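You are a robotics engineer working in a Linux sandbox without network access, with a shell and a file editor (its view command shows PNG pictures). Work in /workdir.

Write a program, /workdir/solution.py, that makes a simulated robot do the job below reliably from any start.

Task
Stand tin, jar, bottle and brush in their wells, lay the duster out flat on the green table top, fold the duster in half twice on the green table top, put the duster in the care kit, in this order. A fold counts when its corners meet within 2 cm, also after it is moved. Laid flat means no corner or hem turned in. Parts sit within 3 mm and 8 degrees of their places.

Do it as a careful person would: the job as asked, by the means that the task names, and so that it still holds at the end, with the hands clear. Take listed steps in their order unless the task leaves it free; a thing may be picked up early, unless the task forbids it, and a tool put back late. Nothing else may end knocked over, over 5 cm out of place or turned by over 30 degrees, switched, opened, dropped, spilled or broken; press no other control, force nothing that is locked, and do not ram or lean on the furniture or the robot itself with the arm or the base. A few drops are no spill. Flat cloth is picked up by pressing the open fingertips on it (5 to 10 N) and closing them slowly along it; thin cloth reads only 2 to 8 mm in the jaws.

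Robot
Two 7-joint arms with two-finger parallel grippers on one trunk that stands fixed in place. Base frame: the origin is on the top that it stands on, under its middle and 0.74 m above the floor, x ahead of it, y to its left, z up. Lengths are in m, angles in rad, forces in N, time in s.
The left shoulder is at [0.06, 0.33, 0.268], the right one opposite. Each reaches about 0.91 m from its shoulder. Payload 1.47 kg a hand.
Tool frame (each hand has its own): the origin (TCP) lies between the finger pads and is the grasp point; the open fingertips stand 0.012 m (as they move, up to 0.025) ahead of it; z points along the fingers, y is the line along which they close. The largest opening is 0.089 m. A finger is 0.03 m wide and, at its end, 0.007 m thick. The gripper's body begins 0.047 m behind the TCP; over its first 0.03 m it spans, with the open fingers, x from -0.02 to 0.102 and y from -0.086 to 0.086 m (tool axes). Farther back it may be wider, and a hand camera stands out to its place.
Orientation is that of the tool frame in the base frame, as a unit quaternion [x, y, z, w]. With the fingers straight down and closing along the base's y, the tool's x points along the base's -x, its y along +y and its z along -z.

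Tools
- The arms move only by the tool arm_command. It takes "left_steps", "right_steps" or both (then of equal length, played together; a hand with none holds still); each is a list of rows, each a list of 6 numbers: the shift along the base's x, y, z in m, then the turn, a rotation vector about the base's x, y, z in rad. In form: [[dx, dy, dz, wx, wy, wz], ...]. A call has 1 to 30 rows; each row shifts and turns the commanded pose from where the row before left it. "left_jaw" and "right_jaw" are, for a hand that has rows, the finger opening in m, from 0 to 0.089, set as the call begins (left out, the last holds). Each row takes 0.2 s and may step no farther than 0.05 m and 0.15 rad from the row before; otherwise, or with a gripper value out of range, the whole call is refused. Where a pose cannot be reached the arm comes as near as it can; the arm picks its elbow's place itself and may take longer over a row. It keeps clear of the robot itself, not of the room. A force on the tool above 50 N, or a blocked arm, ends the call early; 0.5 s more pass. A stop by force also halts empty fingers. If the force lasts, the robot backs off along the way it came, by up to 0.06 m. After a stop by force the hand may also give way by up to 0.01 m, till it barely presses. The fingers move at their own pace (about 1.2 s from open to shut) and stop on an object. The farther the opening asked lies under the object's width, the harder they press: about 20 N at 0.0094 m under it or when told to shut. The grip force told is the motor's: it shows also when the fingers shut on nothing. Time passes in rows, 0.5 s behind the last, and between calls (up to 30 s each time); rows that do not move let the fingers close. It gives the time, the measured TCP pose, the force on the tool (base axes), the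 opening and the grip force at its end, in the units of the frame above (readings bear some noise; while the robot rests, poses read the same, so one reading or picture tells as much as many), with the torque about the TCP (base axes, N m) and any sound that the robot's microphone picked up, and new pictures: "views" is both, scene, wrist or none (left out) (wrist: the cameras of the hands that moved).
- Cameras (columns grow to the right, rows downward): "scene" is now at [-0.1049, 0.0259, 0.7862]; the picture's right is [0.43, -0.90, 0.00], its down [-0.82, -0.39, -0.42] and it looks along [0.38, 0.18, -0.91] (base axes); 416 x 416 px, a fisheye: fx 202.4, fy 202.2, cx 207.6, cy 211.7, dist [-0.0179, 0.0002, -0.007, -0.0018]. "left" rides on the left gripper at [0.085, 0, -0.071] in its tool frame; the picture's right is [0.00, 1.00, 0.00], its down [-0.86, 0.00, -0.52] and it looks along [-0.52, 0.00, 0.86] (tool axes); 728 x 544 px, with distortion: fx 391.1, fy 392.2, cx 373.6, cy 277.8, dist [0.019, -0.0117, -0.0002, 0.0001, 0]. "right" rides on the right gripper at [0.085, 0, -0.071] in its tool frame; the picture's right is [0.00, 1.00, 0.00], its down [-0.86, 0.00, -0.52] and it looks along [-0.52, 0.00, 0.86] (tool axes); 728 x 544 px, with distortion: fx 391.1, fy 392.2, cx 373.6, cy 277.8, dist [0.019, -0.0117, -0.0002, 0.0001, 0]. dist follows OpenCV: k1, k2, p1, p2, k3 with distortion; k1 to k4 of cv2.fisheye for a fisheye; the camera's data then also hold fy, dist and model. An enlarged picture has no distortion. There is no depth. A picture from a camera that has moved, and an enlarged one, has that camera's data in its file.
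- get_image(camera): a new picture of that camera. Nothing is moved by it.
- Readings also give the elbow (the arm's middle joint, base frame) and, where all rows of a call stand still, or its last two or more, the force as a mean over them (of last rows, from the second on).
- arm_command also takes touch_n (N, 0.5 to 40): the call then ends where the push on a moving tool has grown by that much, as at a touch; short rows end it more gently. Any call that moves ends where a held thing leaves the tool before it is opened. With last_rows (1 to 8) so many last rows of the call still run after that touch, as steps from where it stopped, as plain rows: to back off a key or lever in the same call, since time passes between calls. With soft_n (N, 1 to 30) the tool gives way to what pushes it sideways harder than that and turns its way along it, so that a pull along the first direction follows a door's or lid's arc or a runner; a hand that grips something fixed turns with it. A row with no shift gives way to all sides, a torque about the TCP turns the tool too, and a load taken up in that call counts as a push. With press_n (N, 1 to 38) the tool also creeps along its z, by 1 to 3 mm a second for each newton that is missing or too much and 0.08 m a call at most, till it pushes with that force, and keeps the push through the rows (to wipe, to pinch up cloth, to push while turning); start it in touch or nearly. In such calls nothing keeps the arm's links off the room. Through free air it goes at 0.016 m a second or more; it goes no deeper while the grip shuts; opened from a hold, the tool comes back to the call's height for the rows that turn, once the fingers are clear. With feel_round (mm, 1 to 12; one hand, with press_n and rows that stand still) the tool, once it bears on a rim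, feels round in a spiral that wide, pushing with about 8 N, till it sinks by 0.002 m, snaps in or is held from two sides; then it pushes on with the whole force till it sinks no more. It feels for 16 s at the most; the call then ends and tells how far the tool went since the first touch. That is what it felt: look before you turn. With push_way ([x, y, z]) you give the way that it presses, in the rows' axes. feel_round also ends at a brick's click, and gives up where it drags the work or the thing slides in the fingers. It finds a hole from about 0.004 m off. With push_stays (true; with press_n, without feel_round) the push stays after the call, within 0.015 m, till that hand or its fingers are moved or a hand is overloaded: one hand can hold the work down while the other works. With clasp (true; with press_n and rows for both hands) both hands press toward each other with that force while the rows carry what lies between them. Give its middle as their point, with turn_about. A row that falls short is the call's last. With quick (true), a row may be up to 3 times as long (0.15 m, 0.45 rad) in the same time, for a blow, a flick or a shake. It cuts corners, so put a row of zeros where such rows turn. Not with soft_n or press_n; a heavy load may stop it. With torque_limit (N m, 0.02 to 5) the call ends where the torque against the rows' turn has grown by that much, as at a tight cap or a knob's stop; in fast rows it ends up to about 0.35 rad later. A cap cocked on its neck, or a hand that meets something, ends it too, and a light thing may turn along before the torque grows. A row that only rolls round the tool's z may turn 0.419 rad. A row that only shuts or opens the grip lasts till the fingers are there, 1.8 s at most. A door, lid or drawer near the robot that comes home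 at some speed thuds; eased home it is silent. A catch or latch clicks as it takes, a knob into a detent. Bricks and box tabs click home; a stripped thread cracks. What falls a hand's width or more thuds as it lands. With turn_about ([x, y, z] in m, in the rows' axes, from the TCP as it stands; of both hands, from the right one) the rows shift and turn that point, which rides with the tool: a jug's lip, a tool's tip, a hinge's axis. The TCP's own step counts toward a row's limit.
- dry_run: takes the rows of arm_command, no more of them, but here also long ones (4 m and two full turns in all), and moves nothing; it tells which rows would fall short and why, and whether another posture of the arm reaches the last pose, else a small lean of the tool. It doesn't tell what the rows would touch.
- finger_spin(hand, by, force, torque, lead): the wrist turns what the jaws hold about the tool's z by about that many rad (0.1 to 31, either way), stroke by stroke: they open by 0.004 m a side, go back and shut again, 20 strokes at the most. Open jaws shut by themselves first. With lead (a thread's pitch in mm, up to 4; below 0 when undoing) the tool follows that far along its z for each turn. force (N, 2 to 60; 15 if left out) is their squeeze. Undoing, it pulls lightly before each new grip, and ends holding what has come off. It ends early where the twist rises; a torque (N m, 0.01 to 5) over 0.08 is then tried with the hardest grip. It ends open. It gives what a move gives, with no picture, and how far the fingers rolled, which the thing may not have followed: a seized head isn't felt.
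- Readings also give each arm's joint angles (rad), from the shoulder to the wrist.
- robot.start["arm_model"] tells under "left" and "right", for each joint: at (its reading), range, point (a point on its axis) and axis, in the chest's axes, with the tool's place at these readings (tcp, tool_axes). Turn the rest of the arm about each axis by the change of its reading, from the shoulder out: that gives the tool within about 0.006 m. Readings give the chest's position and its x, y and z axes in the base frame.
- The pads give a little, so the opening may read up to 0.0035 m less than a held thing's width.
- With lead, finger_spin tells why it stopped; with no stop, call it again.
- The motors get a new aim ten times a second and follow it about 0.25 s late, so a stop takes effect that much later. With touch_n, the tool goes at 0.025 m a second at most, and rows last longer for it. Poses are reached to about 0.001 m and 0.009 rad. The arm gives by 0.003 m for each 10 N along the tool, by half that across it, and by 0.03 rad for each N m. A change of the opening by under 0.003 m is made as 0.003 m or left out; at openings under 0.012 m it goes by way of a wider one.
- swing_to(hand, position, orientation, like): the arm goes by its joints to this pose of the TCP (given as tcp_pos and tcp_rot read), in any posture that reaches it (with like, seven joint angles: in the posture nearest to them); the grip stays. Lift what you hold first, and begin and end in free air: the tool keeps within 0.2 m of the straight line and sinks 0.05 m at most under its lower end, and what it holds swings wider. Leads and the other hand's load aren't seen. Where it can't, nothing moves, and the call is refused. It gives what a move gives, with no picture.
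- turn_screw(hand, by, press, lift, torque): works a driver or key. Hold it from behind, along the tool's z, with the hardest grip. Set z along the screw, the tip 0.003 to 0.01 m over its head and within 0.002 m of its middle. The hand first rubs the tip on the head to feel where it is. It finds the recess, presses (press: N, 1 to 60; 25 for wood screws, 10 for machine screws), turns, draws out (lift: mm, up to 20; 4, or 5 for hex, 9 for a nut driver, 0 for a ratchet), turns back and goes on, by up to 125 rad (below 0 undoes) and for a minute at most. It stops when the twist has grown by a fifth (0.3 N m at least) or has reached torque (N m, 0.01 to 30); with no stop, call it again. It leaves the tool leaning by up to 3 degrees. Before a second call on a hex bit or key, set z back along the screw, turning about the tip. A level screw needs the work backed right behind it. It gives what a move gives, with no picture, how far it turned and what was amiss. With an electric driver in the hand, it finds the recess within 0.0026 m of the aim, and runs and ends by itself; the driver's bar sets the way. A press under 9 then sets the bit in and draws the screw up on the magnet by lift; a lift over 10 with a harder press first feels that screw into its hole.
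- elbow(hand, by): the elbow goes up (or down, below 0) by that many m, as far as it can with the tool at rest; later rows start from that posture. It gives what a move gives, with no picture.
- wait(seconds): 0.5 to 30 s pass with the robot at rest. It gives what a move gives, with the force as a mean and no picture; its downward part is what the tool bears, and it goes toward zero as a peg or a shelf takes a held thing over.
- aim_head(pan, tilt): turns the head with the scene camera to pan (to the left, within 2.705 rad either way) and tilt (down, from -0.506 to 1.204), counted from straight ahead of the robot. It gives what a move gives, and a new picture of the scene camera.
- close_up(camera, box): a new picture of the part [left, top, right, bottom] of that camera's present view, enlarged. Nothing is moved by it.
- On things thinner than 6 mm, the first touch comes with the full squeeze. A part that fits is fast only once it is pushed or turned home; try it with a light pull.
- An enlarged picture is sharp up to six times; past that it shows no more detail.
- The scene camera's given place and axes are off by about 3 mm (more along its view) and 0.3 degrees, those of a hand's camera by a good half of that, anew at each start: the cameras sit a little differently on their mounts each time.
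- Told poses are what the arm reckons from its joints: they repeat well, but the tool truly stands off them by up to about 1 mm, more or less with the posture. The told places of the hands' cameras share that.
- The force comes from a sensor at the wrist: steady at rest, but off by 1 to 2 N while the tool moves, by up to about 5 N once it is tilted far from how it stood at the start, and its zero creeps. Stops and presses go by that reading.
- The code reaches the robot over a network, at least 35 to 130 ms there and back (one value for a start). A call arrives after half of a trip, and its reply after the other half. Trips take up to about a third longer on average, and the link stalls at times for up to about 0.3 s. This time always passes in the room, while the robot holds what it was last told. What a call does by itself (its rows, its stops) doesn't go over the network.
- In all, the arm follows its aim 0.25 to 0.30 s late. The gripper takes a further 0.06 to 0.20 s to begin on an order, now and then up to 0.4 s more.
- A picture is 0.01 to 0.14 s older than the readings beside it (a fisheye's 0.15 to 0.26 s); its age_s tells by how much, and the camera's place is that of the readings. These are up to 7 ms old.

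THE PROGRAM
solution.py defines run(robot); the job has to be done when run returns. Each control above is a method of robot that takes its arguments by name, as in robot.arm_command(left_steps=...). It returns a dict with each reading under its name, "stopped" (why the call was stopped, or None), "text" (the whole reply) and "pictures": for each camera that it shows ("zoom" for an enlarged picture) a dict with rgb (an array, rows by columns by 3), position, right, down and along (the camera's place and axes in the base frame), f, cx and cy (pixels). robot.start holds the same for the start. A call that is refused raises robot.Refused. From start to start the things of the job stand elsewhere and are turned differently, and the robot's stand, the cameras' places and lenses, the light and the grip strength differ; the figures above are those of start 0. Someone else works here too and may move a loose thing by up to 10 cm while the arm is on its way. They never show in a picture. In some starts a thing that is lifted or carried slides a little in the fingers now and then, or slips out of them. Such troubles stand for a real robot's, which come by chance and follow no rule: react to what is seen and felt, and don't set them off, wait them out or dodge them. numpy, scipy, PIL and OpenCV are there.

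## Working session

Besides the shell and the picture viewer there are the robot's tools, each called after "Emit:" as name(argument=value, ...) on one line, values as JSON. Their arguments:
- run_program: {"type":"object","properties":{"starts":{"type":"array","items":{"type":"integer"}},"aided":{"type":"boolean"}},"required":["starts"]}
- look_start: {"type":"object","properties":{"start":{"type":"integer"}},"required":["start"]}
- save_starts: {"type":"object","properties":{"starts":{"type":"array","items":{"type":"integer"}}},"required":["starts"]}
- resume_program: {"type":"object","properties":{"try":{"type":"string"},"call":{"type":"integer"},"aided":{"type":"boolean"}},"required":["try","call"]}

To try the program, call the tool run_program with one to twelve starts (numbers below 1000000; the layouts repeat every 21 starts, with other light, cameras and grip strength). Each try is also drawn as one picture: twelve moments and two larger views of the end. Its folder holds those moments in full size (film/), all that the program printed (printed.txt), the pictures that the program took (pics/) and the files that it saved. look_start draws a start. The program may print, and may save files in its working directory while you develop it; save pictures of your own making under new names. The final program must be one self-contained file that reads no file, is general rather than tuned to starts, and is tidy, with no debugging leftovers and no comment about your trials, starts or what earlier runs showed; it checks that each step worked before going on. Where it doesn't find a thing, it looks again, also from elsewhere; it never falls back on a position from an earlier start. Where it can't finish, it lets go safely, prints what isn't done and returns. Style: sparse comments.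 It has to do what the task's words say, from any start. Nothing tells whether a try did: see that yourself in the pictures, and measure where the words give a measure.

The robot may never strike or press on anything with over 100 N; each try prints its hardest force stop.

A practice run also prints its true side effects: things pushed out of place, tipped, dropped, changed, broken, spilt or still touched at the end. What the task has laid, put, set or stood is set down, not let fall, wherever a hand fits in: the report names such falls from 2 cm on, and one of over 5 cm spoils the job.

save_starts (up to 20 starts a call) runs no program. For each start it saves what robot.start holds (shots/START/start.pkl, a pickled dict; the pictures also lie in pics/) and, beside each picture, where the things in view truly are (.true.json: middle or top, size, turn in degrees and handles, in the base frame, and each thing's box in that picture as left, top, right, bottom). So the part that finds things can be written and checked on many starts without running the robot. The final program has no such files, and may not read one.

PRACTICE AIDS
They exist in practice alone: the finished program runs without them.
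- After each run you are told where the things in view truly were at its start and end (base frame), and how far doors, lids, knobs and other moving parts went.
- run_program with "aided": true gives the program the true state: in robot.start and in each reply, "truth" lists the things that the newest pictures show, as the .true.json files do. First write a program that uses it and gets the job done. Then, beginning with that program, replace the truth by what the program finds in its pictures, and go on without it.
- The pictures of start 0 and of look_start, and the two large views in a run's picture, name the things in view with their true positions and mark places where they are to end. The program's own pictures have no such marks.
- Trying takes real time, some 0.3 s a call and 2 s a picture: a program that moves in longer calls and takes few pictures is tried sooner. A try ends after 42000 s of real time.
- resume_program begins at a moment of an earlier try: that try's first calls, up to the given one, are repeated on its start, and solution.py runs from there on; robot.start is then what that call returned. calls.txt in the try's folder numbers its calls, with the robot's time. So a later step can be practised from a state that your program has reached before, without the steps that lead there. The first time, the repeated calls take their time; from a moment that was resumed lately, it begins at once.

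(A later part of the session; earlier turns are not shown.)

```bash
cd /workdir; cat src/60_items.py src/65_outline.py
```

```text
# ---------------------------------------------------------------- standing the items in their wells

def grasp_pose(item, pose, yaw, pitch):
    R = down(yaw, pitch)
    tip = pose[0] + max(item.tip - 0.004 * abs(pitch), 0.016) * UP
    return tip - tip_length(item.width) * R[:, 2], R


def hover_over(item, grasp):
    return grasp[0] + max(0.075, item.height + 0.005) * UP, grasp[1]


def hidden(rig, item, grasp):
    """Whether another thing stands between the hand's camera and the item."""
    sight_line = beads((grasp[0] + grasp[1] @ LENS, rig.poses[item.name][0] + item.height * UP, 0.012, 8))
    return any(gap(sight_line, spheres) < 0 for name, spheres in rig.things.items() if name != item.name)


def grasps(rig, item, hand, pitch):
    """Ways (yaw, opening) to take the item at this pitch, the roomiest first."""
    pose, found = rig.poses[item.name], []
    bearing = rig.arms[hand].bearing(pose[0])
    yaws = bearing + np.arange(-7, 8) * 0.3 if item.round else angle_of(pose[1][:, 0]) + np.array([0, np.pi])
    for yaw, spare in itertools.product(yaws, (0.022, 0.012)):
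        grasp = grasp_pose(item, pose, yaw, pitch)
        for q in rig.postures(hand, *grasp, item.width + spare, ignore=item.name):
            if rig.trace(hand, q, line(grasp, hover_over(item, grasp)), item.width + spare, ignore=item.name):
                room = min(rig.room(hand, q, item.width + spare + 0.01, ignore=item.name), 0.004)
                cost = 0.001 * abs(wrap(yaw - bearing)) + 0.008 * hidden(rig, item, grasp) + rig.chance.uniform(0, 0.001)
                found.append((room + 0.5 * spare - cost, yaw, item.width + spare))
                break
    return [way[1:] for way in sorted(found, reverse=True)]


def follow_item(rig, item, hand, pose):
    p, R, share, _ = fit_edges(rig.look(hand), item.edges, *pose, [0.004, 0.004, 0.004, 0.005, 0.005, 0.05])
    return (p, R) if share > 0.45 else None


def take(rig, item, hand, yaw, pitch, jaw):
    """Close the fingers on the item; gives its pose in the tool's frame."""
    def reachable(q):
        return rig.trace(hand, q, line(hover, grasp), jaw, ignore=item.name) is not None

    grasp = grasp_pose(item, rig.poses[item.name], yaw, pitch)
    hover = hover_over(item, grasp)
    if not rig.travel(hand, *hover, jaw, reachable):
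        return None
    before, view = rig.poses[item.name], rig.look(hand)
    pose = rig.find(view, item, plan_grid(before[0][:2], 0.15, 0.002))
    if pose is None:
        raise Retry(f"the {item.name} is not where it was")
    turn = 0.0 if item.round else wrap(2 * (angle_of(pose[1][:, 0]) - yaw)) / 2
    if norm(pose[0] - before[0]) > 0.015 or abs(turn) > 0.2:
        raise Retry(f"the {item.name} has moved")
    rig.note(item, pose)
    grasp = grasp_pose(item, pose, yaw + turn, pitch)
    over = grasp[0] + (item.height - item.tip + 0.02) * UP
    rig.move(hand, over, grasp[1])
    stopped = rig.move(hand, *grasp, step=0.005, touch_n=5)["stopped"]
    if not stopped and not rig.arrived(hand, *grasp, 0.003):
        rig.move(hand, *hover, step=0.02)
        return None
    seen = follow_item(rig, item, hand, pose) or hidden(rig, item, grasp) and pose
    if stopped or not seen or abs((seen[0] - rig.pose(hand)[0]) @ grasp[1][:, 1]) > 0.007:
        rig.move(hand, *hover, step=0.02)
        raise Retry(f"the {item.name} is not between the fingers")
    rig.set_jaws({hand: item.width - 0.01})
    if not holds(rig, item, hand):
        let_go(rig, item, hand, 0.02)
        raise Retry(f"the {item.name} is not gripped squarely")
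    seen = follow_item(rig, item, hand, seen) or seen
    rig.forget(item)
    return compose(inverse(rig.pose(hand)), seen)


def holds(rig, item, hand):
    return -0.004 < rig.opening(hand) - item.width < 0.002 and rig.state[hand + "_finger_force"] > 5


def let_go(rig, item, hand, spare):
    rig.set_jaws({hand: min(0.089, max(item.width, rig.opening(hand)) + spare)})
    rig.shift(hand, (item.height - item.tip + 0.004) * UP, step=0.008)
    rig.shift(hand, max(0.135 - rig.pose(hand)[0][2], 0.03) * UP)


def carry_path(rig, item, hand, grip, goal, q=None, start=None):
    """A low way for the held item to a tool pose where it stands; the way ends above that pose."""
    start, q = (rig.pose(hand), rig.joints(hand)) if start is None else (start, q)
    foot, goal_foot = compose(start, grip)[0], compose(goal, grip)[0]
    others = np.vstack([s for name, s in rig.things.items() if name != item.name] + [TRUNK])
    others = np.vstack([others, np.c_[at(rig.cloth, 0.03), np.full(len(rig.cloth), 0.02)]])
    ahead = at(goal[0] - start[0], 0.0)
    aside, opening = np.cross(UP, unit(ahead)), item.width + 0.004
    bends = [(0.5, 0.0)] + [(t, s * d) for d in (0.05, 0.1, 0.15) for t in (0.5, 0.85, 0.15, 1.15) for s in (-1, 1)]
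    for height, long_way, (t, shift) in itertools.product((0.006, 0.038, 0.048, 0.064, 0.108), (False, True), bends):
        rise, end = start[0] + max(height - foot[2], 0) * UP, goal[0] + (height - goal_foot[2]) * UP
        level = line((rise, start[1]), (end, goal[1]), step=0.02, turn=0.1, long_way=long_way)
        level = line((rise, start[1]), (end, goal[1]), step=(norm(ahead) + 1e-3) / (len(level) + 14 * abs(shift) / 0.15),
                     turn=0.1, long_way=long_way)
        s = np.arange(1, len(level) + 1) / len(level)
        bend = (shift * aside + (t - 0.5) * ahead * (shift != 0)) * (4 * s * (1 - s))[:, None]
        level = [(p + b, R) for (p, R), b in zip(level, bend)]
        loads = [item.spheres(*compose(pose, grip)) for pose in level]
        if all(gap(load, others) > 0.005 and rig.ground(load + [0, 0, 0, 0.01]).max() < height - 0.003 for load in loads):
            path = line(start, (rise, start[1]), step=0.012) + level
            postures = rig.trace(hand, q, path, opening, ignore=item.name)
            if postures and rig.trace(hand, postures[-1], line(level[-1], goal, step=0.02), opening, ignore=item.name):
                return path
    return None


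def well_poses(rig, item, grip, hand):
    """Tool poses that stand the held item in its well, the roomiest first."""
    found, well = [], placed(item.well, rig.kit)
    tool = inverse(grip)
    for quarter in range(0, 4, 1 if item.round else 2):
        yaw = rig.kit[2] + quarter * np.pi / 2
        if item.round:
            yaw -= angle_of(perp(tool[1][:2, 1]))
        goal = compose(upright(well, yaw, WELL_FLOOR), tool)
        for q in rig.postures(hand, *goal, item.width + 0.004, ignore=item.name):
            fingers = hand_spheres(*goal, item.width + 0.004)
            room = min([gap(fingers, s) for name, s in rig.things.items() if name != item.name] + [0.012])
            across = abs(goal[1][:2, 1] @ heading(rig.kit[2]))
            turn = abs(wrap(angle_of(goal[1][:, 0]) - rig.arms[hand].bearing(well)))
            found.append((room + 0.01 * across * (item.name == "tin") - 0.001 * turn, goal))
            break
    return [goal for _, goal in sorted(found, key=lambda entry: -entry[0])]


def free_poses(rig, item, grip, hand):
    """Tool poses that stand the held item on a free spot where the right hand can take it from above."""
    spots, here = rig.table_grid(0.02).reshape(-1, 2), compose(rig.pose(hand), grip)
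    x0, x1, y0, y1 = rig.table
    taken = np.vstack([s[:, :2] for s in rig.things.values()] + [rig.cloth, TRUNK[:4, :2]])
    room = np.minimum(cdist(spots, taken).min(1), (np.abs(local(spots, rig.kit)) - KIT_HALF).max(1) + 0.01)
    reach = np.linalg.norm(spots - rig.arms["right"].shoulder[:2], axis=1)
    usable = (room > 0.045) & (reach > 0.25) & (reach < 0.5) & (spots[:, 0] > 0.13) & (spots[:, 0] < x1 - 0.05) \
        & (spots[:, 1] > y0 + 0.05)
    cost = np.linalg.norm(spots - here[0][:2], axis=1) - 6 * np.minimum(room, 0.08)
    arm, tool = rig.arms[hand], inverse(grip)
    for spot in spots[usable][np.argsort(cost[usable])][:12]:
        for offset in (0.0, 0.6, -0.6, 1.2, -1.2, 1.8, -1.8):
            goal = compose(upright(spot, arm.bearing(spot) + offset - angle_of(-perp(-tool[1][:2, 1]))), tool)
            if next(rig.postures(hand, *goal, item.width + 0.016), None) is not None:
                yield goal


def carry(rig, item, hand, grip, goals):
    for goal in goals:
        path = carry_path(rig, item, hand, grip, goal)
        if path:
            rig.glide({hand: path})
            if not holds(rig, item, hand):
                rig.move(hand, at(rig.pose(hand)[0], 0.15), step=0.02)
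                raise Retry(f"the {item.name} slipped from the fingers")
            return rig.arrived(hand, *path[-1])
    return False


def set_down(rig, item, hand):
    p = rig.pose(hand)[0]
    rig.move(hand, at(p, tip_length(item.width) + 0.004), step=0.003, touch_n=3)
    let_go(rig, item, hand, 0.014)


def sight(rig, item, hand, grip):
    """From one picture, the kit's pose and the held item's pose in the tool's frame, where it may have slid."""
    view, tool = rig.look(hand), rig.pose(hand)
    fit = fit_edges(view, item.edges, *compose(tool, grip), [0.001, 0.0004, 0.001, 0.004, 0.02, 0.002], (5, 3, 2), tool[1])
    if fit[2] < 0.8:
        for tilt, drop, aside in itertools.product((0.0, 0.15, -0.15), (0.0, 0.007), (0.0, 0.007, -0.007)):
            guess = compose(tool, compose((np.array([aside, 0, drop]), turned([0, tilt, 0])), grip))
            wide = fit_edges(view, item.edges, *guess, [0.005, 0.0005, 0.005, 0.004, 0.1, 0.002], (16, 8, 4, 2), tool[1])
            if wide[2] > fit[2] + 0.1 and wide[3] > fit[3]:
                fit = wide
    if fit[2] > 0.5:
        grip = compose(inverse(tool), fit[:2])
    print('   share', round(fit[2], 2), fit[3], (grip[0] * 1000).round(1), 'err ')
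    rig.things[item.name] = item.spheres(*compose(tool, grip))
    kit = rig.fit_kit(view)
    rig.forget(item)
    return kit, grip


def insert(rig, item, hand, grip):
    """Line the held item up with its well by sight and lower it in. False if the kit is not under the hand."""
    for nudge in [np.zeros(2)] * 2 + [0.0008 * heading(a) for a in (1.6, 4.7, 0, 3.1)]:
        for height in (0.033, 0.029, 0.027, 0.027, 0.027):
            kit, grip = sight(rig, item, hand, grip)
            if not holds(rig, item, hand):
                raise Retry(f"the {item.name} slipped from the fingers")
            if kit is None:
                return False
            foot, R = compose(inverse(kit), compose(rig.pose(hand), grip))
            print(item.name, 'err', ((foot - at(item.well, 0)) * 1000).round(2), 'lean', round(lean(R), 4), round(angle_of(R[:, 0]), 3))
            if norm(foot[:2] - item.well) > 0.012:
                return False
            yaw = angle_of(R[:, 0]) if item.round else np.pi * round(angle_of(R[:, 0]) / np.pi)
            aim = compose(compose(kit, upright(item.well + nudge, yaw, height)), inverse(grip))
            if height < 0.028 and foot[2] < 0.03 and norm(foot[:2] - item.well - nudge) < 0.0005 and lean(R) < 0.015:
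                break
            rig.move(hand, *aim, step=0.004)
        top = rig.pose(hand)[0][2]
        rig.move(hand, aim[0] - (height - WELL_FLOOR + 0.004) * UP, aim[1], step=0.002, touch_n=4)
        depth = compose(inverse(kit), compose(rig.pose(hand), grip))[0][2]
        print('depth', round(depth, 4), rig.force(hand))
        if depth < WELL_FLOOR + 0.0025:
            return True
        rig.move(hand, at(rig.pose(hand)[0], top + 0.007), step=0.004)
    return False


def seated(rig, item, view):
    """Whether this view shows the item down in its well, rather than on top of the insert."""
    def edges(eye):
        return [edge for edge in item.edges(eye) if (edge.points[:, 2] > INSERT_TOP - WELL_FLOOR).all()]

    rig.filled.add(item.name)
    rig.note(item, upright(placed(item.well, rig.kit), rig.kit[2], WELL_FLOOR))
    kit = rig.fit_kit(view)
    play = 0.0007 if kit else 0.002
    low, high = (fit_edges(view, edges, *compose(kit or upright(rig.kit, rig.kit[2]), upright(item.well, 0.0, z)),
                           [play, play, play, 0.01, 0.01, 0.02], (6, 4, 3)) for z in (WELL_FLOOR, INSERT_TOP))
    if low[2] > max(0.5, high[2]) and lean(low[1]) < 0.08:
        return True
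    rig.filled.remove(item.name)
    return False


def pick(rig, item):
    for hand, pitches in (("right", (0.0, -0.15, -0.3, -0.45, -0.6, 0.2)), ("left", (0.0, 0.25, -0.25, 0.5))):
        if hand == "left":
            rig.park("right")
        for pitch in pitches:
            for yaw, jaw in grasps(rig, item, hand, pitch)[:3]:
                taken = take(rig, item, hand, yaw, pitch, jaw)
                if taken:
                    print('took', item.name, hand, round(yaw, 2), pitch, round(jaw, 3))
                    return hand, pitch, taken
    raise Retry(f"no way to take the {item.name}")


def stand_once(rig, item):
    if rig.survey([item]):
        raise Retry(f"the {item.name} or the kit is not in sight")
    if norm(local(rig.poses[item.name][0], rig.kit) - item.well) < 0.006:
        over = placed(item.well + [0.03, 0], rig.kit)
        if seated(rig, item, rig.outlook("right", at(over, 0.17), down(rig.arms["right"].bearing(over)))):
            return True
    if "right" not in rig.mounts:
        rig.calibrate("right", placed(INSERT / 2, rig.kit))
    hand, pitch, grip = pick(rig, item)
    try:
        for _ in range(3 if hand == "right" and abs(pitch) < 0.25 else 0):
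            if not carry(rig, item, hand, grip, well_poses(rig, item, grip, hand)):
                break
            if insert(rig, item, hand, grip):
                let_go(rig, item, hand, 0.004)
                return seated(rig, item, rig.look(hand))
    finally:
        if holds(rig, item, hand):
            carry(rig, item, hand, grip, free_poses(rig, item, grip, hand))
            set_down(rig, item, hand)
    return False


def stand(rig, item):
    for _ in range(8):
        try:
            if stand_once(rig, item):
                return
        except Retry as trouble:
            print(trouble)
    raise GiveUp(f"the {item.name} is not in its well")


# ---------------------------------------------------------------- the duster's outline

SIDE, CELL = 0.289, 0.0015


class Corner:
    """A convex bend of the outline. Its quality tells how much it looks like one of the cloth's own corners."""

    def __init__(self, rim, index):
        def legs(near, far):
            steps = np.arange(int(near / CELL), int(far / CELL))
            return [rim[(index + sign * steps) % len(rim)] for sign in (1, -1)]

        self.index, self.point = index, rim[index]
        near, far = ([unit(leg.mean(0) - self.point) for leg in legs(*span)] for span in ((0.008, 0.02), (0.03, 0.055)))
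        self.angle, tip = (np.arccos(np.clip(a @ b, -1, 1)) for a, b in (far, near))
        self.inward = unit(perp(far[0] - far[1]))
        bent = max(abs(cross2(a, b)) for a, b in zip(near, far))
        square = np.interp(np.degrees(self.angle), [25, 60, 80, 98, 125, 160], [0.55, 0.6, 1.0, 1.0, 0.35, 0.1])
        self.quality = square * np.interp(tip - self.angle, [0.15, 0.7], [1.0, 0.7]) * np.interp(bent, [0.15, 0.5], [1.0, 0.8])


class Outline:
    def __init__(self, grid, mask):
        self.grid, self.mask, self.points = grid, mask, grid[mask]
        self.area, self.centre = mask.sum() * CELL ** 2, grid[mask].mean(0)
        self.depth = ndimage.distance_transform_edt(mask) * CELL
        rim = max(cv2.findContours(mask.astype(np.uint8), cv2.RETR_EXTERNAL, cv2.CHAIN_APPROX_NONE)[0], key=len)[:, 0]
        rim = ndimage.gaussian_filter1d(grid[rim[:, 1], rim[:, 0]], 0.8, axis=0, mode="wrap")
        rim = rim if cross2(rim, np.roll(rim, -1, 0)).sum() > 0 else rim[::-1]
        run = np.r_[0, np.linalg.norm(np.diff(rim, axis=0), axis=1).cumsum()]
        self.rim = rim = np.stack([np.interp(np.arange(0, run[-1], CELL), run, v) for v in rim.T], -1)
        bend = sum(np.arctan2(cross2(a, b), (a * b).sum(1))
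                   for a, b in ((rim - np.roll(rim, k, 0), np.roll(rim, -k, 0) - rim) for k in (6, 20))) / 2
        peaks = np.flatnonzero((bend == ndimage.maximum_filter1d(bend, 41, mode="wrap")) & (bend > 0.4))
        self.corners = [Corner(rim, index) for index in peaks]

    def inside(self, points):
        """How deep in the outline the points lie."""
        where = (np.asarray(points) - self.grid[0, 0]) / CELL
        return ndimage.map_coordinates(self.depth, np.moveaxis(np.atleast_2d(where), -1, 0), order=1)

    def waviness(self, a, b):
        """How far the rim between two corners strays from a straight line."""
        rim, count = np.roll(self.rim, -a.index, 0), (b.index - a.index) % len(self.rim)
        return min(np.abs(cross2(part - a.point, unit(b.point - a.point))).max() for part in (rim[:count + 1], rim[count:]))

    def chord(self, a, b):
        """The ends of the outline's chord on the line through two points."""
        points = a + np.arange(-0.2, 0.5, 0.001)[:, None] * unit(b - a)
        inside = self.inside(points) > CELL / 2
        return points[inside][[0, -1]] if inside.any() else np.array([a, a])

    def quad(self):
        """The four points of the rim that reach farthest toward the corners of its box, counterclockwise."""
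        yaw = np.radians(cv2.minAreaRect(self.rim.astype(np.float32))[2])
        return np.array([self.rim[(self.rim @ heading(yaw + (k + 0.5) * np.pi / 2)).argmax()] for k in range(4)])

    def frame(self):
        """The points where the hems, drawn on straight, would meet."""
        quad, found = self.quad(), []
        for k, point in enumerate(quad):
            normals, offsets = [], []
            for step in (1, -1):
                along, way = unit(quad[(k + step) % 4] - point), self.rim - point
                hem = self.rim[(np.abs(way @ along - 0.075) < 0.045) & (np.abs(way @ perp(along)) < 0.03)]
                normals.append(np.linalg.svd(hem - hem.mean(0), full_matrices=False)[2][1] if len(hem) > 20 else perp(along))
                offsets.append(normals[-1] @ (hem.mean(0) if len(hem) > 20 else point))
            found.append(np.linalg.lstsq(normals, offsets, rcond=None)[0])
        return np.array(found)

    def shortfalls(self):
        """How far the rim stays behind each of those points."""
        frame = self.frame()
        outs = unit(frame - self.centre)
        return (frame * outs).sum(1) - (self.rim @ outs.T).max(0)

    def widths(self):
        """From hem to hem, at several places along each pair of hems."""
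        a, b, c, d = self.frame()
        return np.array([[norm(np.diff(self.chord(p + t * (q - p), s + t * (r - s)), axis=0)) for t in np.linspace(0.1, 0.9, 8)]
                         for p, q, r, s in ((a, b, c, d), (b, c, d, a))])


def sides_of(quad):
    return np.linalg.norm(np.roll(quad, -1, 0) - quad, axis=1)


def cloth_in(view, points):
    """How far the points show cloth, with the pale sheen on its folds, and how far they are in sight."""
    (orange, seen), warm = view.sample("orange", points), view.sample("warm", points)[0]
    return np.where(ndimage.binary_dilation(orange > 0.5, iterations=3), warm, orange), seen


def outline_in(views, grid, height=0.003):
    """The cloth's outline from these views, or None, and the points of it that border on what is not in sight."""
    hits, seen = np.zeros((2,) + grid.shape[:2], np.float32)
    for view in views:
        more, shown = cloth_in(view, at(grid, height))
        hits, seen = np.where((shown > 0.99) & (seen <= 0.99), more, hits), np.maximum(seen, shown)
    labels, count = ndimage.label(ndimage.binary_opening(hits > 0.5, iterations=1))
    if not count:
        return None, []
    mask = ndimage.binary_fill_holes(labels == 1 + np.bincount(labels.ravel())[1:].argmax())
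    if mask.sum() * CELL ** 2 < 0.002:
        return None, []
    return Outline(grid, mask), grid[ndimage.binary_dilation(mask, iterations=3) & ~mask & (seen < 0.99)]


def view_from_above(rig, spot, height):
    """A picture with the spot in the gap between the fingers."""
    for hand, yaw in itertools.product(HANDS, (0.0, -0.4, 0.4, -0.8)):
        R = down(yaw, 0.42)
        p = at(spot, height) - R @ LENS
        if rig.park(other(hand)) and rig.travel(hand, p, R, 0.089):
            return rig.look(hand)
    return rig.outlook("left", *PARKED["left"])


def overlook(rig, height=0.46):
    """The duster's whole outline as it lies now."""
    x0, x1, y0, y1 = rig.table + [0, 0.08, 0, 0]
    y0 = min(y0, rig.kit[1] - 0.2)
    grid = plan_grid([(x0 + x1) / 2, (y0 + y1) / 2], [(x1 - x0) / 2, (y1 - y0) / 2], CELL)
    spot = rig.cloth.mean(0) if len(rig.cloth) else np.array([0.35, 0.15])
    views, outline = [], None
    for elsewhere in ([0.35, 0.15], [0.35, -0.15], [0.25, 0.25], [0.45, 0.0]):
        views.append(view_from_above(rig, np.clip(spot, [0.3, -0.25], [0.5, 0.25]), height))
        rig.fit_kit(views[-1])
        outline, cut = outline_in(views, grid)
        if outline and len(cut) < 20:
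            break
        spot, height = (np.array(elsewhere), 0.46) if outline is None else ((cut.mean(0) + outline.centre) / 2, height)
    if outline is None or len(cut) > 150:
        raise Retry("the duster is not in sight")
    rig.cloth = outline.points[::40]
    return outline


def measure(rig):
    """The outline as seen from straight above its middle."""
    before, outline = rig.cloth.mean(0) if len(rig.cloth) else np.zeros(2), overlook(rig)
    return outline if norm(outline.centre - before) < 0.025 else overlook(rig)


def check_unmoved(rig, hands, outline):
    """From the waiting hands' cameras, see that the cloth under them still has this outline."""
    for hand in hands:
        grid = plan_grid(tips(rig, hand)[:2], 0.08, CELL)
        hits, seen = cloth_in(rig.look(hand), at(grid, 0.004))
        known, shown = outline.inside(grid) > 0, seen > 0.99
        if (known & (hits > 0.5) & shown).sum() < 0.7 * ((known | (hits > 0.5)) & shown).sum():
            raise Retry("the duster has moved")
```

```bash
cd /workdir; cat src/70_hands.py src/80_flatten.py
```

```text
# ---------------------------------------------------------------- handling cloth

NOBODY = np.zeros((0, 4))


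def tip_pose(point, R, opening=0.0):
    """The tool pose with the fingertips over a point and their lowest corner at its height."""
    return point + 0.015 * abs(R[2, 0]) * UP - tip_length(opening) * R[:, 2], R


def follows(rig, hand, q, poses, jaw):
    """Whether one arm can go down with open fingers to the third of these poses, and on with shut ones."""
    postures = rig.trace(hand, q, line(*poses[:3]), jaw, NOBODY) and rig.trace(hand, q, line(*poses), 0.01, NOBODY)
    return bool(postures) and (hand == "right" or min(abs(q[1]) for q in postures) > 0.25)


class Errand:
    """One hand's poses for a move on the cloth: over it, just above it, and on with shut fingers."""

    def __init__(self, rig, hand, poses, jaw, paired=False):
        aside = [0, -0.12 * (paired and hand == "right"), 0]
        self.rig, self.hand, self.jaw = rig, hand, jaw
        self.poses = [(at(poses[0][0] + aside, 0.17), poses[0][1])] + poses

    def suits(self, q):
        return follows(self.rig, self.hand, q, self.poses, self.jaw)

    def postures(self):
        found = self.rig.postures(self.hand, *self.poses[0], self.jaw, NOBODY)
        return list(itertools.islice(filter(self.suits, found), 3))


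def stops_of(errands):
    return [dict(zip((errand.hand for errand in errands), poses)) for poses in zip(*(errand.poses for errand in errands))]


def agree(rig, errands, postures):
    stops, jaw = stops_of(errands), max(errand.jaw for errand in errands)
    return all(rig.trace_both(together(*part), postures, opening, strict=True)
               for part, opening in ((stops[:3], jaw), (stops, 0.01)))


def rehearse(rig, errands):
    """Postures from which the hands can play their errands together, or None."""
    if not all(errand.postures for errand in errands):
        return None
    if len(errands) == 1:
        rig.park(other(errands[0].hand))
    choices = itertools.product(*([(errand.hand, q) for q in errand.postures] for errand in errands))
    return next((choice for choice in map(dict, choices) if agree(rig, errands, choice)), None)


def get_ready(rig, errands):
    """Bring the empty hands over the cloth, in postures that suit their errands."""
    postures = rehearse(rig, errands)
    if postures is None:
        return False
    if len(errands) == 2:
        rig.park("right")
    for errand in errands:
        def suits(q):
            return errand.suits(q) and agree(rig, errands, postures | {errand.hand: q})

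        if not rig.travel(errand.hand, *errand.poses[0], errand.jaw, suits):
            return False
        postures[errand.hand] = rig.joints(errand.hand)
    play(rig, stops_of(errands)[1], jaws={errand.hand: errand.jaw for errand in errands})
    return True


def can_play(rig, *stops):
    return rig.trace_both(together({hand: rig.aims[hand] for hand in stops[0]}, *stops), give=0.01) is not None


def play(rig, *stops, step=0.04, jaws=None, **options):
    if not can_play(rig, *stops):
        raise Retry("the arms cannot make that move")
    paths = together({hand: rig.aims[hand] for hand in stops[0]}, *stops, step=step)
    reply = rig.glide(paths, jaws, **options)
    if not reply["stopped"] and any(norm(rig.pose(hand)[0] - path[-1][0]) > 0.02 for hand, path in paths.items()):
        raise Retry("an arm fell short")
    return reply


def press(rig, hands, force, **options):
    """Lower the fingers from just above the cloth till they press on it."""
    for _ in range(8):
        before = [rig.pose(hand)[0][2] for hand in hands]
        rig.call("arm_command", **{hand + "_steps": [STILL] * 5 for hand in hands}, press_n=force, push_way=[0, 0, -1], **options)
        if all(z - rig.pose(hand)[0][2] < 0.001 for hand, z in zip(hands, before)):
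            return


def descend(rig, stop):
    paths = together({hand: rig.aims[hand] for hand in stop}, stop, step=0.01)
    if rig.glide(paths, touch_n=6)["stopped"] and max(tips(rig, hand)[2] for hand in stop) > 0.024:
        raise Retry("something is under the fingers")


def pinch(rig, hands, force):
    """Gather cloth between the pressing fingers. Only a last close from a narrow gap brings the full squeeze."""
    press(rig, hands, force)
    gaps = {hand: 0.005 for hand in hands}
    for _ in range(3):
        rig.set_jaws(gaps, 5, press_n=force, push_way=[0, 0, -1])
        rig.set_jaws({hand: 0.0 for hand in gaps}, 4, press_n=force, push_way=[0, 0, -1])
        gaps = {hand: max(0.005, rig.opening(hand) + 0.0035) for hand in gaps if rig.state[hand + "_finger_force"] < 12}
        if not gaps:
            return


def take_up(rig, errands, force, tries=3):
    """Go down and pinch; fingers that come up empty try again from a wider gap."""
    for attempt in range(tries):
        stop, jaws = stops_of(errands)[2], {errand.hand: min(errand.jaw + 0.012 * attempt, 0.089) for errand in errands}
        if attempt:
            rig.glide({hand: [(p + 0.008 * UP, R)] for hand, (p, R) in stop.items()})
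            rig.set_jaws(jaws)
        descend(rig, stop)
        pinch(rig, list(stop), force + 1.5 * attempt)
        errands = [errand for errand in errands if not holding(rig, errand.hand)]
        if not errands:
            return
    raise Retry("the duster is not between the fingers")


def tilt_for(rig, hand, point):
    """How far the fingers should lean away from the shoulder, for the arm to reach this point."""
    return np.interp(rig.arms[hand].reach(point) + 0.3 * max(point[2] - 0.12, 0), [0.14, 0.33, 0.58, 0.85], [-0.65, 0, 0, 0.6])


def pitch_for(rig, hand, point, yaw):
    """As much of that lean as keeps both fingertips at one height."""
    along = np.cos(yaw - rig.arms[hand].bearing(point))
    return np.clip(tilt_for(rig, hand, point) * along / (0.85 * along ** 2 + 0.15), -0.55, 0.55)


def leaning(rig, hand, point, yaw):
    axis = -perp(heading(rig.arms[hand].bearing(point)))
    return tip_pose(point, turned(at(tilt_for(rig, hand, point) * axis, 0.0)) @ down(yaw))


def tips(rig, hand):
    p, R = rig.aims[hand]
    return p + tip_length(0.0) * R[:, 2]


def tighten(rig, safe, most):
    """Draw the hands apart to a span that the cloth surely has, then on till it pulls; gives the span."""
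    way = unit(at(tips(rig, "left") - tips(rig, "right"), 0.0))

    def span():
        return norm(tips(rig, "left") - tips(rig, "right"))

    def pull_at(goal):
        stop = {hand: (rig.aims[hand][0] + sign * (goal - span()) / 2 * way, rig.aims[hand][1]) for hand, sign in zip(HANDS, (1, -1))}
        play(rig, stop)
        return (rig.force("right") - rig.force("left")) @ way / 2

    if safe < most - 0.01:
        slack = pull_at(safe - 0.01)
        for goal in np.arange(safe, most, 0.007):
            if pull_at(goal) > slack + 0.9:
                return goal - 0.008
    return most


def holding(rig, hand):
    return 0.0004 < rig.opening(hand) < 0.02


def release(rig):
    """Lower what the fingers may hold, open them and lift them clear."""
    shut = [hand for hand in HANDS if rig.opening(hand) < 0.025]
    for hand in (hand for hand in shut if holding(rig, hand) and tips(rig, hand)[2] > 0.06):
        path = line(rig.aims[hand], (rig.aims[hand][0] - (tips(rig, hand)[2] - 0.045) * UP, rig.aims[hand][1]), step=0.02)
        while path and not rig.trace(hand, rig.joints(hand), path, 0.01):
            path.pop()
        if path:
            rig.glide({hand: path})
    if shut:
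        rig.set_jaws({hand: 0.04 for hand in shut})
    for hand in HANDS:
        if tips(rig, hand)[2] < 0.09:
            rig.shift(hand, (0.1 - tips(rig, hand)[2]) * UP, step=0.03)
        rig.get_clear(hand)


# ---------------------------------------------------------------- laying the duster flat

SIGN = {"left": 1, "right": -1}
SPAN = 0.25


def lane(rig):
    """The middle of the free strip of table beside the kit."""
    edge = placed(KIT_HALF * np.array([[1, 1], [1, -1], [-1, 1], [-1, -1]]), rig.kit)[:, 1].max()
    return max(edge + SIDE / 2 + 0.025, 0.12)


class Hold:
    """A grip on the very edge at a corner: one finger lands on the cloth, the other on the table beside it."""

    def __init__(self, outline, corner, side, flip):
        self.side, self.out = side, heading(angle_of(-corner.inward) + side * (np.pi - max(corner.angle, 1.2)) / 2)
        depth = np.interp(np.degrees(corner.angle), [60, 90, 135], [0.038, 0.032, 0.026] if side else [0.042, 0.039, 0.028])
        self.inner = inner = corner.point + depth * corner.inward
        self.inset = depth / np.sqrt(2)
        rim = np.roll(outline.rim, 40 - corner.index, 0)[:80] - inner
        self.jaw = float(np.clip((rim[np.abs(rim @ perp(self.out)) < 0.014] @ self.out).max(initial=0.0) + 0.003, 0.02, 0.05))
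        self.point, self.yaw = inner + self.jaw / 2 * self.out, angle_of(self.out) + flip * np.pi / 2

    def approach(self, rig, hand):
        R = down(self.yaw, pitch_for(rig, hand, at(self.point, 0.0), self.yaw))
        return [tip_pose(at(self.point, z), R, opening) for z, opening in ((0.06, self.jaw), (0.007, self.jaw), (0.035, 0.0))]


def holds_at(outline, corner):
    return [Hold(outline, corner, side, flip) for side in (0, 1, -1) for flip in (1, -1)]


def let_lie(rig, outs):
    """Open the fingers and brush the tips that they held outward."""
    rig.glide({hand: [(rig.aims[hand][0] + at(t * out, z), rig.aims[hand][1]) for t, z in
                      ((0, -0.004), (0, -0.004), (0.005, -0.004), (0.011, -0.004), (0.018, -0.004), (0.025, -0.004),
                       (0.032, -0.003), (0.036, 0.015), (0.036, 0.05), (0.036, 0.085))]
               for hand, out in outs.items()}, {hand: 0.024 for hand in outs})


class Lay:
    """The way of two hands that hang the cloth from a corner each and draw it onto the table, along x or against it."""

    def __init__(self, rig, corners, way):
        across = corners["left"].point - corners["right"].point
        self.rig, self.way, self.width = rig, way, norm(across)
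        self.centre, self.turn = corners["right"].point + across / 2, wrap(np.pi / 2 - angle_of(across))
        self.ahead = np.sign(sum(corner.inward for corner in corners.values()) @ perp(across))
        self.end = np.array([rig.table[1] - (0.07 if way > 0 else 0.325), lane(rig)])

    def out(self, hand, hold):
        """The way from the laid cloth's corner out through the fingers."""
        slant = wrap(angle_of([self.ahead, SIGN[hand]]) + hold.side * np.pi / 4 - angle_of([self.ahead, 0]))
        return heading(angle_of([self.way, 0]) + slant * self.way * self.ahead)

    def pose(self, hand, hold, share, centre, z, span):
        change = self.turn + wrap(angle_of(self.way * self.ahead * self.out(hand, hold)) - angle_of(hold.out) - self.turn)
        point = centre + SIGN[hand] * span / 2 * heading(np.pi / 2 - (1 - share) * self.turn)
        return leaning(self.rig, hand, at(point, z), hold.yaw + share * change)

    def lift(self, hand, hold):
        hang = self.end - [0.3 * self.way, 0]
        return [self.pose(hand, hold, share, self.centre + (hang - self.centre) * share ** 2, z, min(self.width - 0.055, 0.22))
                for share, z in ((0.1, 0.17), (0.55, 0.28), (1, 0.31))]

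    def draw(self, hand, hold, span, wipe=False):
        """With wipe, the cloth is drawn in over the table's far edge, which turns out what is tucked under."""
        path = ((-0.345, 0.3), (-0.345, 0.12), (-0.22, 0.04)) if wipe else ((-0.3, 0.28), (-0.255, 0.25))
        return [self.pose(hand, hold, 1, self.end + [t * self.way, 0], z, span) for t, z in path + ((-0.015, 0.012), (0, 0.008))]

    def errand(self, hand, hold):
        poses = hold.approach(self.rig, hand) + self.lift(hand, hold) + self.draw(hand, hold, SPAN)
        poses.append((poses[-1][0] + at(0.036 * self.out(hand, hold), 0.01), poses[-1][1]))
        return Errand(self.rig, hand, poses, hold.jaw, True)


def lays(rig, outline, pair, ways):
    """The ways to lay the cloth from this pair of corners, the likeliest first."""
    for way, order in itertools.product(ways, (1, -1)):
        corners = dict(zip(HANDS, sorted(pair, key=lambda corner: -corner.point[1])[::order]))
        lay, options = Lay(rig, corners, way), []
        for hand in HANDS:
            holds = sorted(holds_at(outline, corners[hand]), key=lambda hold: abs(lay.out(hand, hold)[1]))
            options.append([(hold, errand) for hold in holds for errand in [lay.errand(hand, hold)] if errand.postures])
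            if not options[-1]:
                break
        else:
            for (i, left), (k, right) in sorted(itertools.product(*map(enumerate, options)), key=lambda two: two[0][0] + two[1][0])[:8]:
                yield lay, dict(zip(HANDS, (left[0], right[0]))), [left[1], right[1]]


def spread(rig, outline, pair, ways, wipe):
    """Hang the cloth from two corners and draw it onto the table. False if the hands cannot get at them."""
    for lay, holds, errands in lays(rig, outline, pair, ways):
        if get_ready(rig, errands):
            break
    else:
        return False

    def draw(span, wipe=False):
        return [dict(zip(HANDS, poses)) for poses in zip(*(lay.draw(hand, holds[hand], span, wipe) for hand in HANDS))]

    print('lay', lay.way, lay.ahead, round(lay.turn, 2), ''.join('BCD'[int(round(abs(lay.out(h, holds[h])[1]) * 1.8))] for h in HANDS))
    stops = stops_of(errands)
    take_up(rig, errands, 6)
    play(rig, *stops[3:7], step=0.03)
    span = tighten(rig, norm(holds["left"].inner - holds["right"].inner), SIDE - sum(hold.inset for hold in holds.values()))
    wipe = wipe and lay.way < 0 and all(holding(rig, hand) for hand in HANDS) and can_play(rig, *draw(span, True))
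    print('span', round(span, 3), wipe, [(rig.opening(h), rig.state[h + '_finger_force']) for h in HANDS])
    play(rig, *draw(span, wipe), step=0.03)
    let_lie(rig, {hand: lay.out(hand, holds[hand]) for hand in HANDS})
    return True


def draw_out(rig, outline, corner):
    """Hang the cloth from one corner and draw it onto the table. False if no hand can get at it."""
    far, near = rig.table[1] - 0.06, rig.table[1] - 0.37
    for hand, hold, way in itertools.product(HANDS, holds_at(outline, corner), sorted((1, -1), key=lambda w: w * corner.inward[0])):
        start, end = (near, far)[::way]
        yaw = hold.yaw + wrap(angle_of([way, 0]) - angle_of(hold.out))
        poses = hold.approach(rig, hand) + [leaning(rig, hand, at(hold.point, 0.2), hold.yaw)]
        poses += [leaning(rig, hand, np.array([x, lane(rig), z]), yaw)
                  for x, z in ((start, 0.42), (start, 0.35), (end - 0.02 * way, 0.02), (end, 0.008), (end + 0.036 * way, 0.018))]
        errands = [Errand(rig, hand, poses, hold.jaw)]
        if get_ready(rig, errands):
            stops = stops_of(errands)
            take_up(rig, errands, 6)
            play(rig, *stops[3:-1], step=0.03)
            let_lie(rig, {hand: np.array([way, 0.0])})
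            return True
    return False


def promise(outline, a, b, held):
    """How likely two corners of the outline are neighbouring corners of the cloth, or lead to them."""
    distance = norm(a.point - b.point)
    fit = np.interp(distance, [0.13, 0.22, SIDE - 0.02, SIDE + 0.012, SIDE + 0.04], [0.0, 0.5, 1.0, 1.0, 0.0])
    novelty = (1.0, 0.9, 0.2)[sum(any(norm(corner.point - point) < 0.06 for point in held) for corner in (a, b))]
    return a.quality * b.quality * novelty * fit * np.interp(outline.waviness(a, b), [0.008, 0.03], [1.0, 0.7])


def lies_flat(outline, patience):
    if outline.area < 0.98 * SIDE ** 2:
        return False
    widths, play = outline.widths(), 0.001 * patience
    return widths.min() > max(np.percentile(widths, 80) - 0.007, SIDE - 0.002) - play and outline.shortfalls().max() < 0.009 + play


def lay_anew(rig, outline, held, one_handed):
    """Hang the cloth from its best corners and lay it down; gives the points where it was let go."""
    share = outline.area / SIDE ** 2
    pairs = [(promise(outline, *pair, held if share < 0.75 else []) * rig.chance.uniform(0.85, 1.0), pair)
             for pair in itertools.combinations(outline.corners, 2)]
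    pairs = [pair for score, pair in sorted(pairs, key=lambda entry: -entry[0]) if score > 0]
    ways = (-1, 1) if share > 0.55 or rig.chance.random() < 0.5 else (1, -1)
    if not one_handed and any(spread(rig, outline, pair, ways, share > 0.55) for pair in pairs[:5]):
        return [tips(rig, hand)[:2] for hand in HANDS]
    corners = sorted(outline.corners, key=lambda corner: -corner.quality ** 2 * norm(corner.point - outline.centre)
                     * rig.chance.uniform(0.8, 1.0))
    any(draw_out(rig, outline, corner) for corner in corners)
    return []


def flatten(rig):
    """Gives the outline of the duster, laid flat."""
    best, stalls, held, near_misses = 0.0, 0, [], 0
    for _ in range(16):
        try:
            outline = overlook(rig)
            share = outline.area / SIDE ** 2
            if lies_flat(outline, min(near_misses, 4)):
                return outline
            near_misses += share > 0.97
            best, stalls = (share, 0) if share > best + 0.05 else (best, stalls + 1)
            held = lay_anew(rig, outline, held, share < 0.28 or stalls > 3 and share < 0.6)
            best *= bool(held)
        except Retry as trouble:
            print(trouble)
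            release(rig)
    raise GiveUp("the duster is not laid flat")
```

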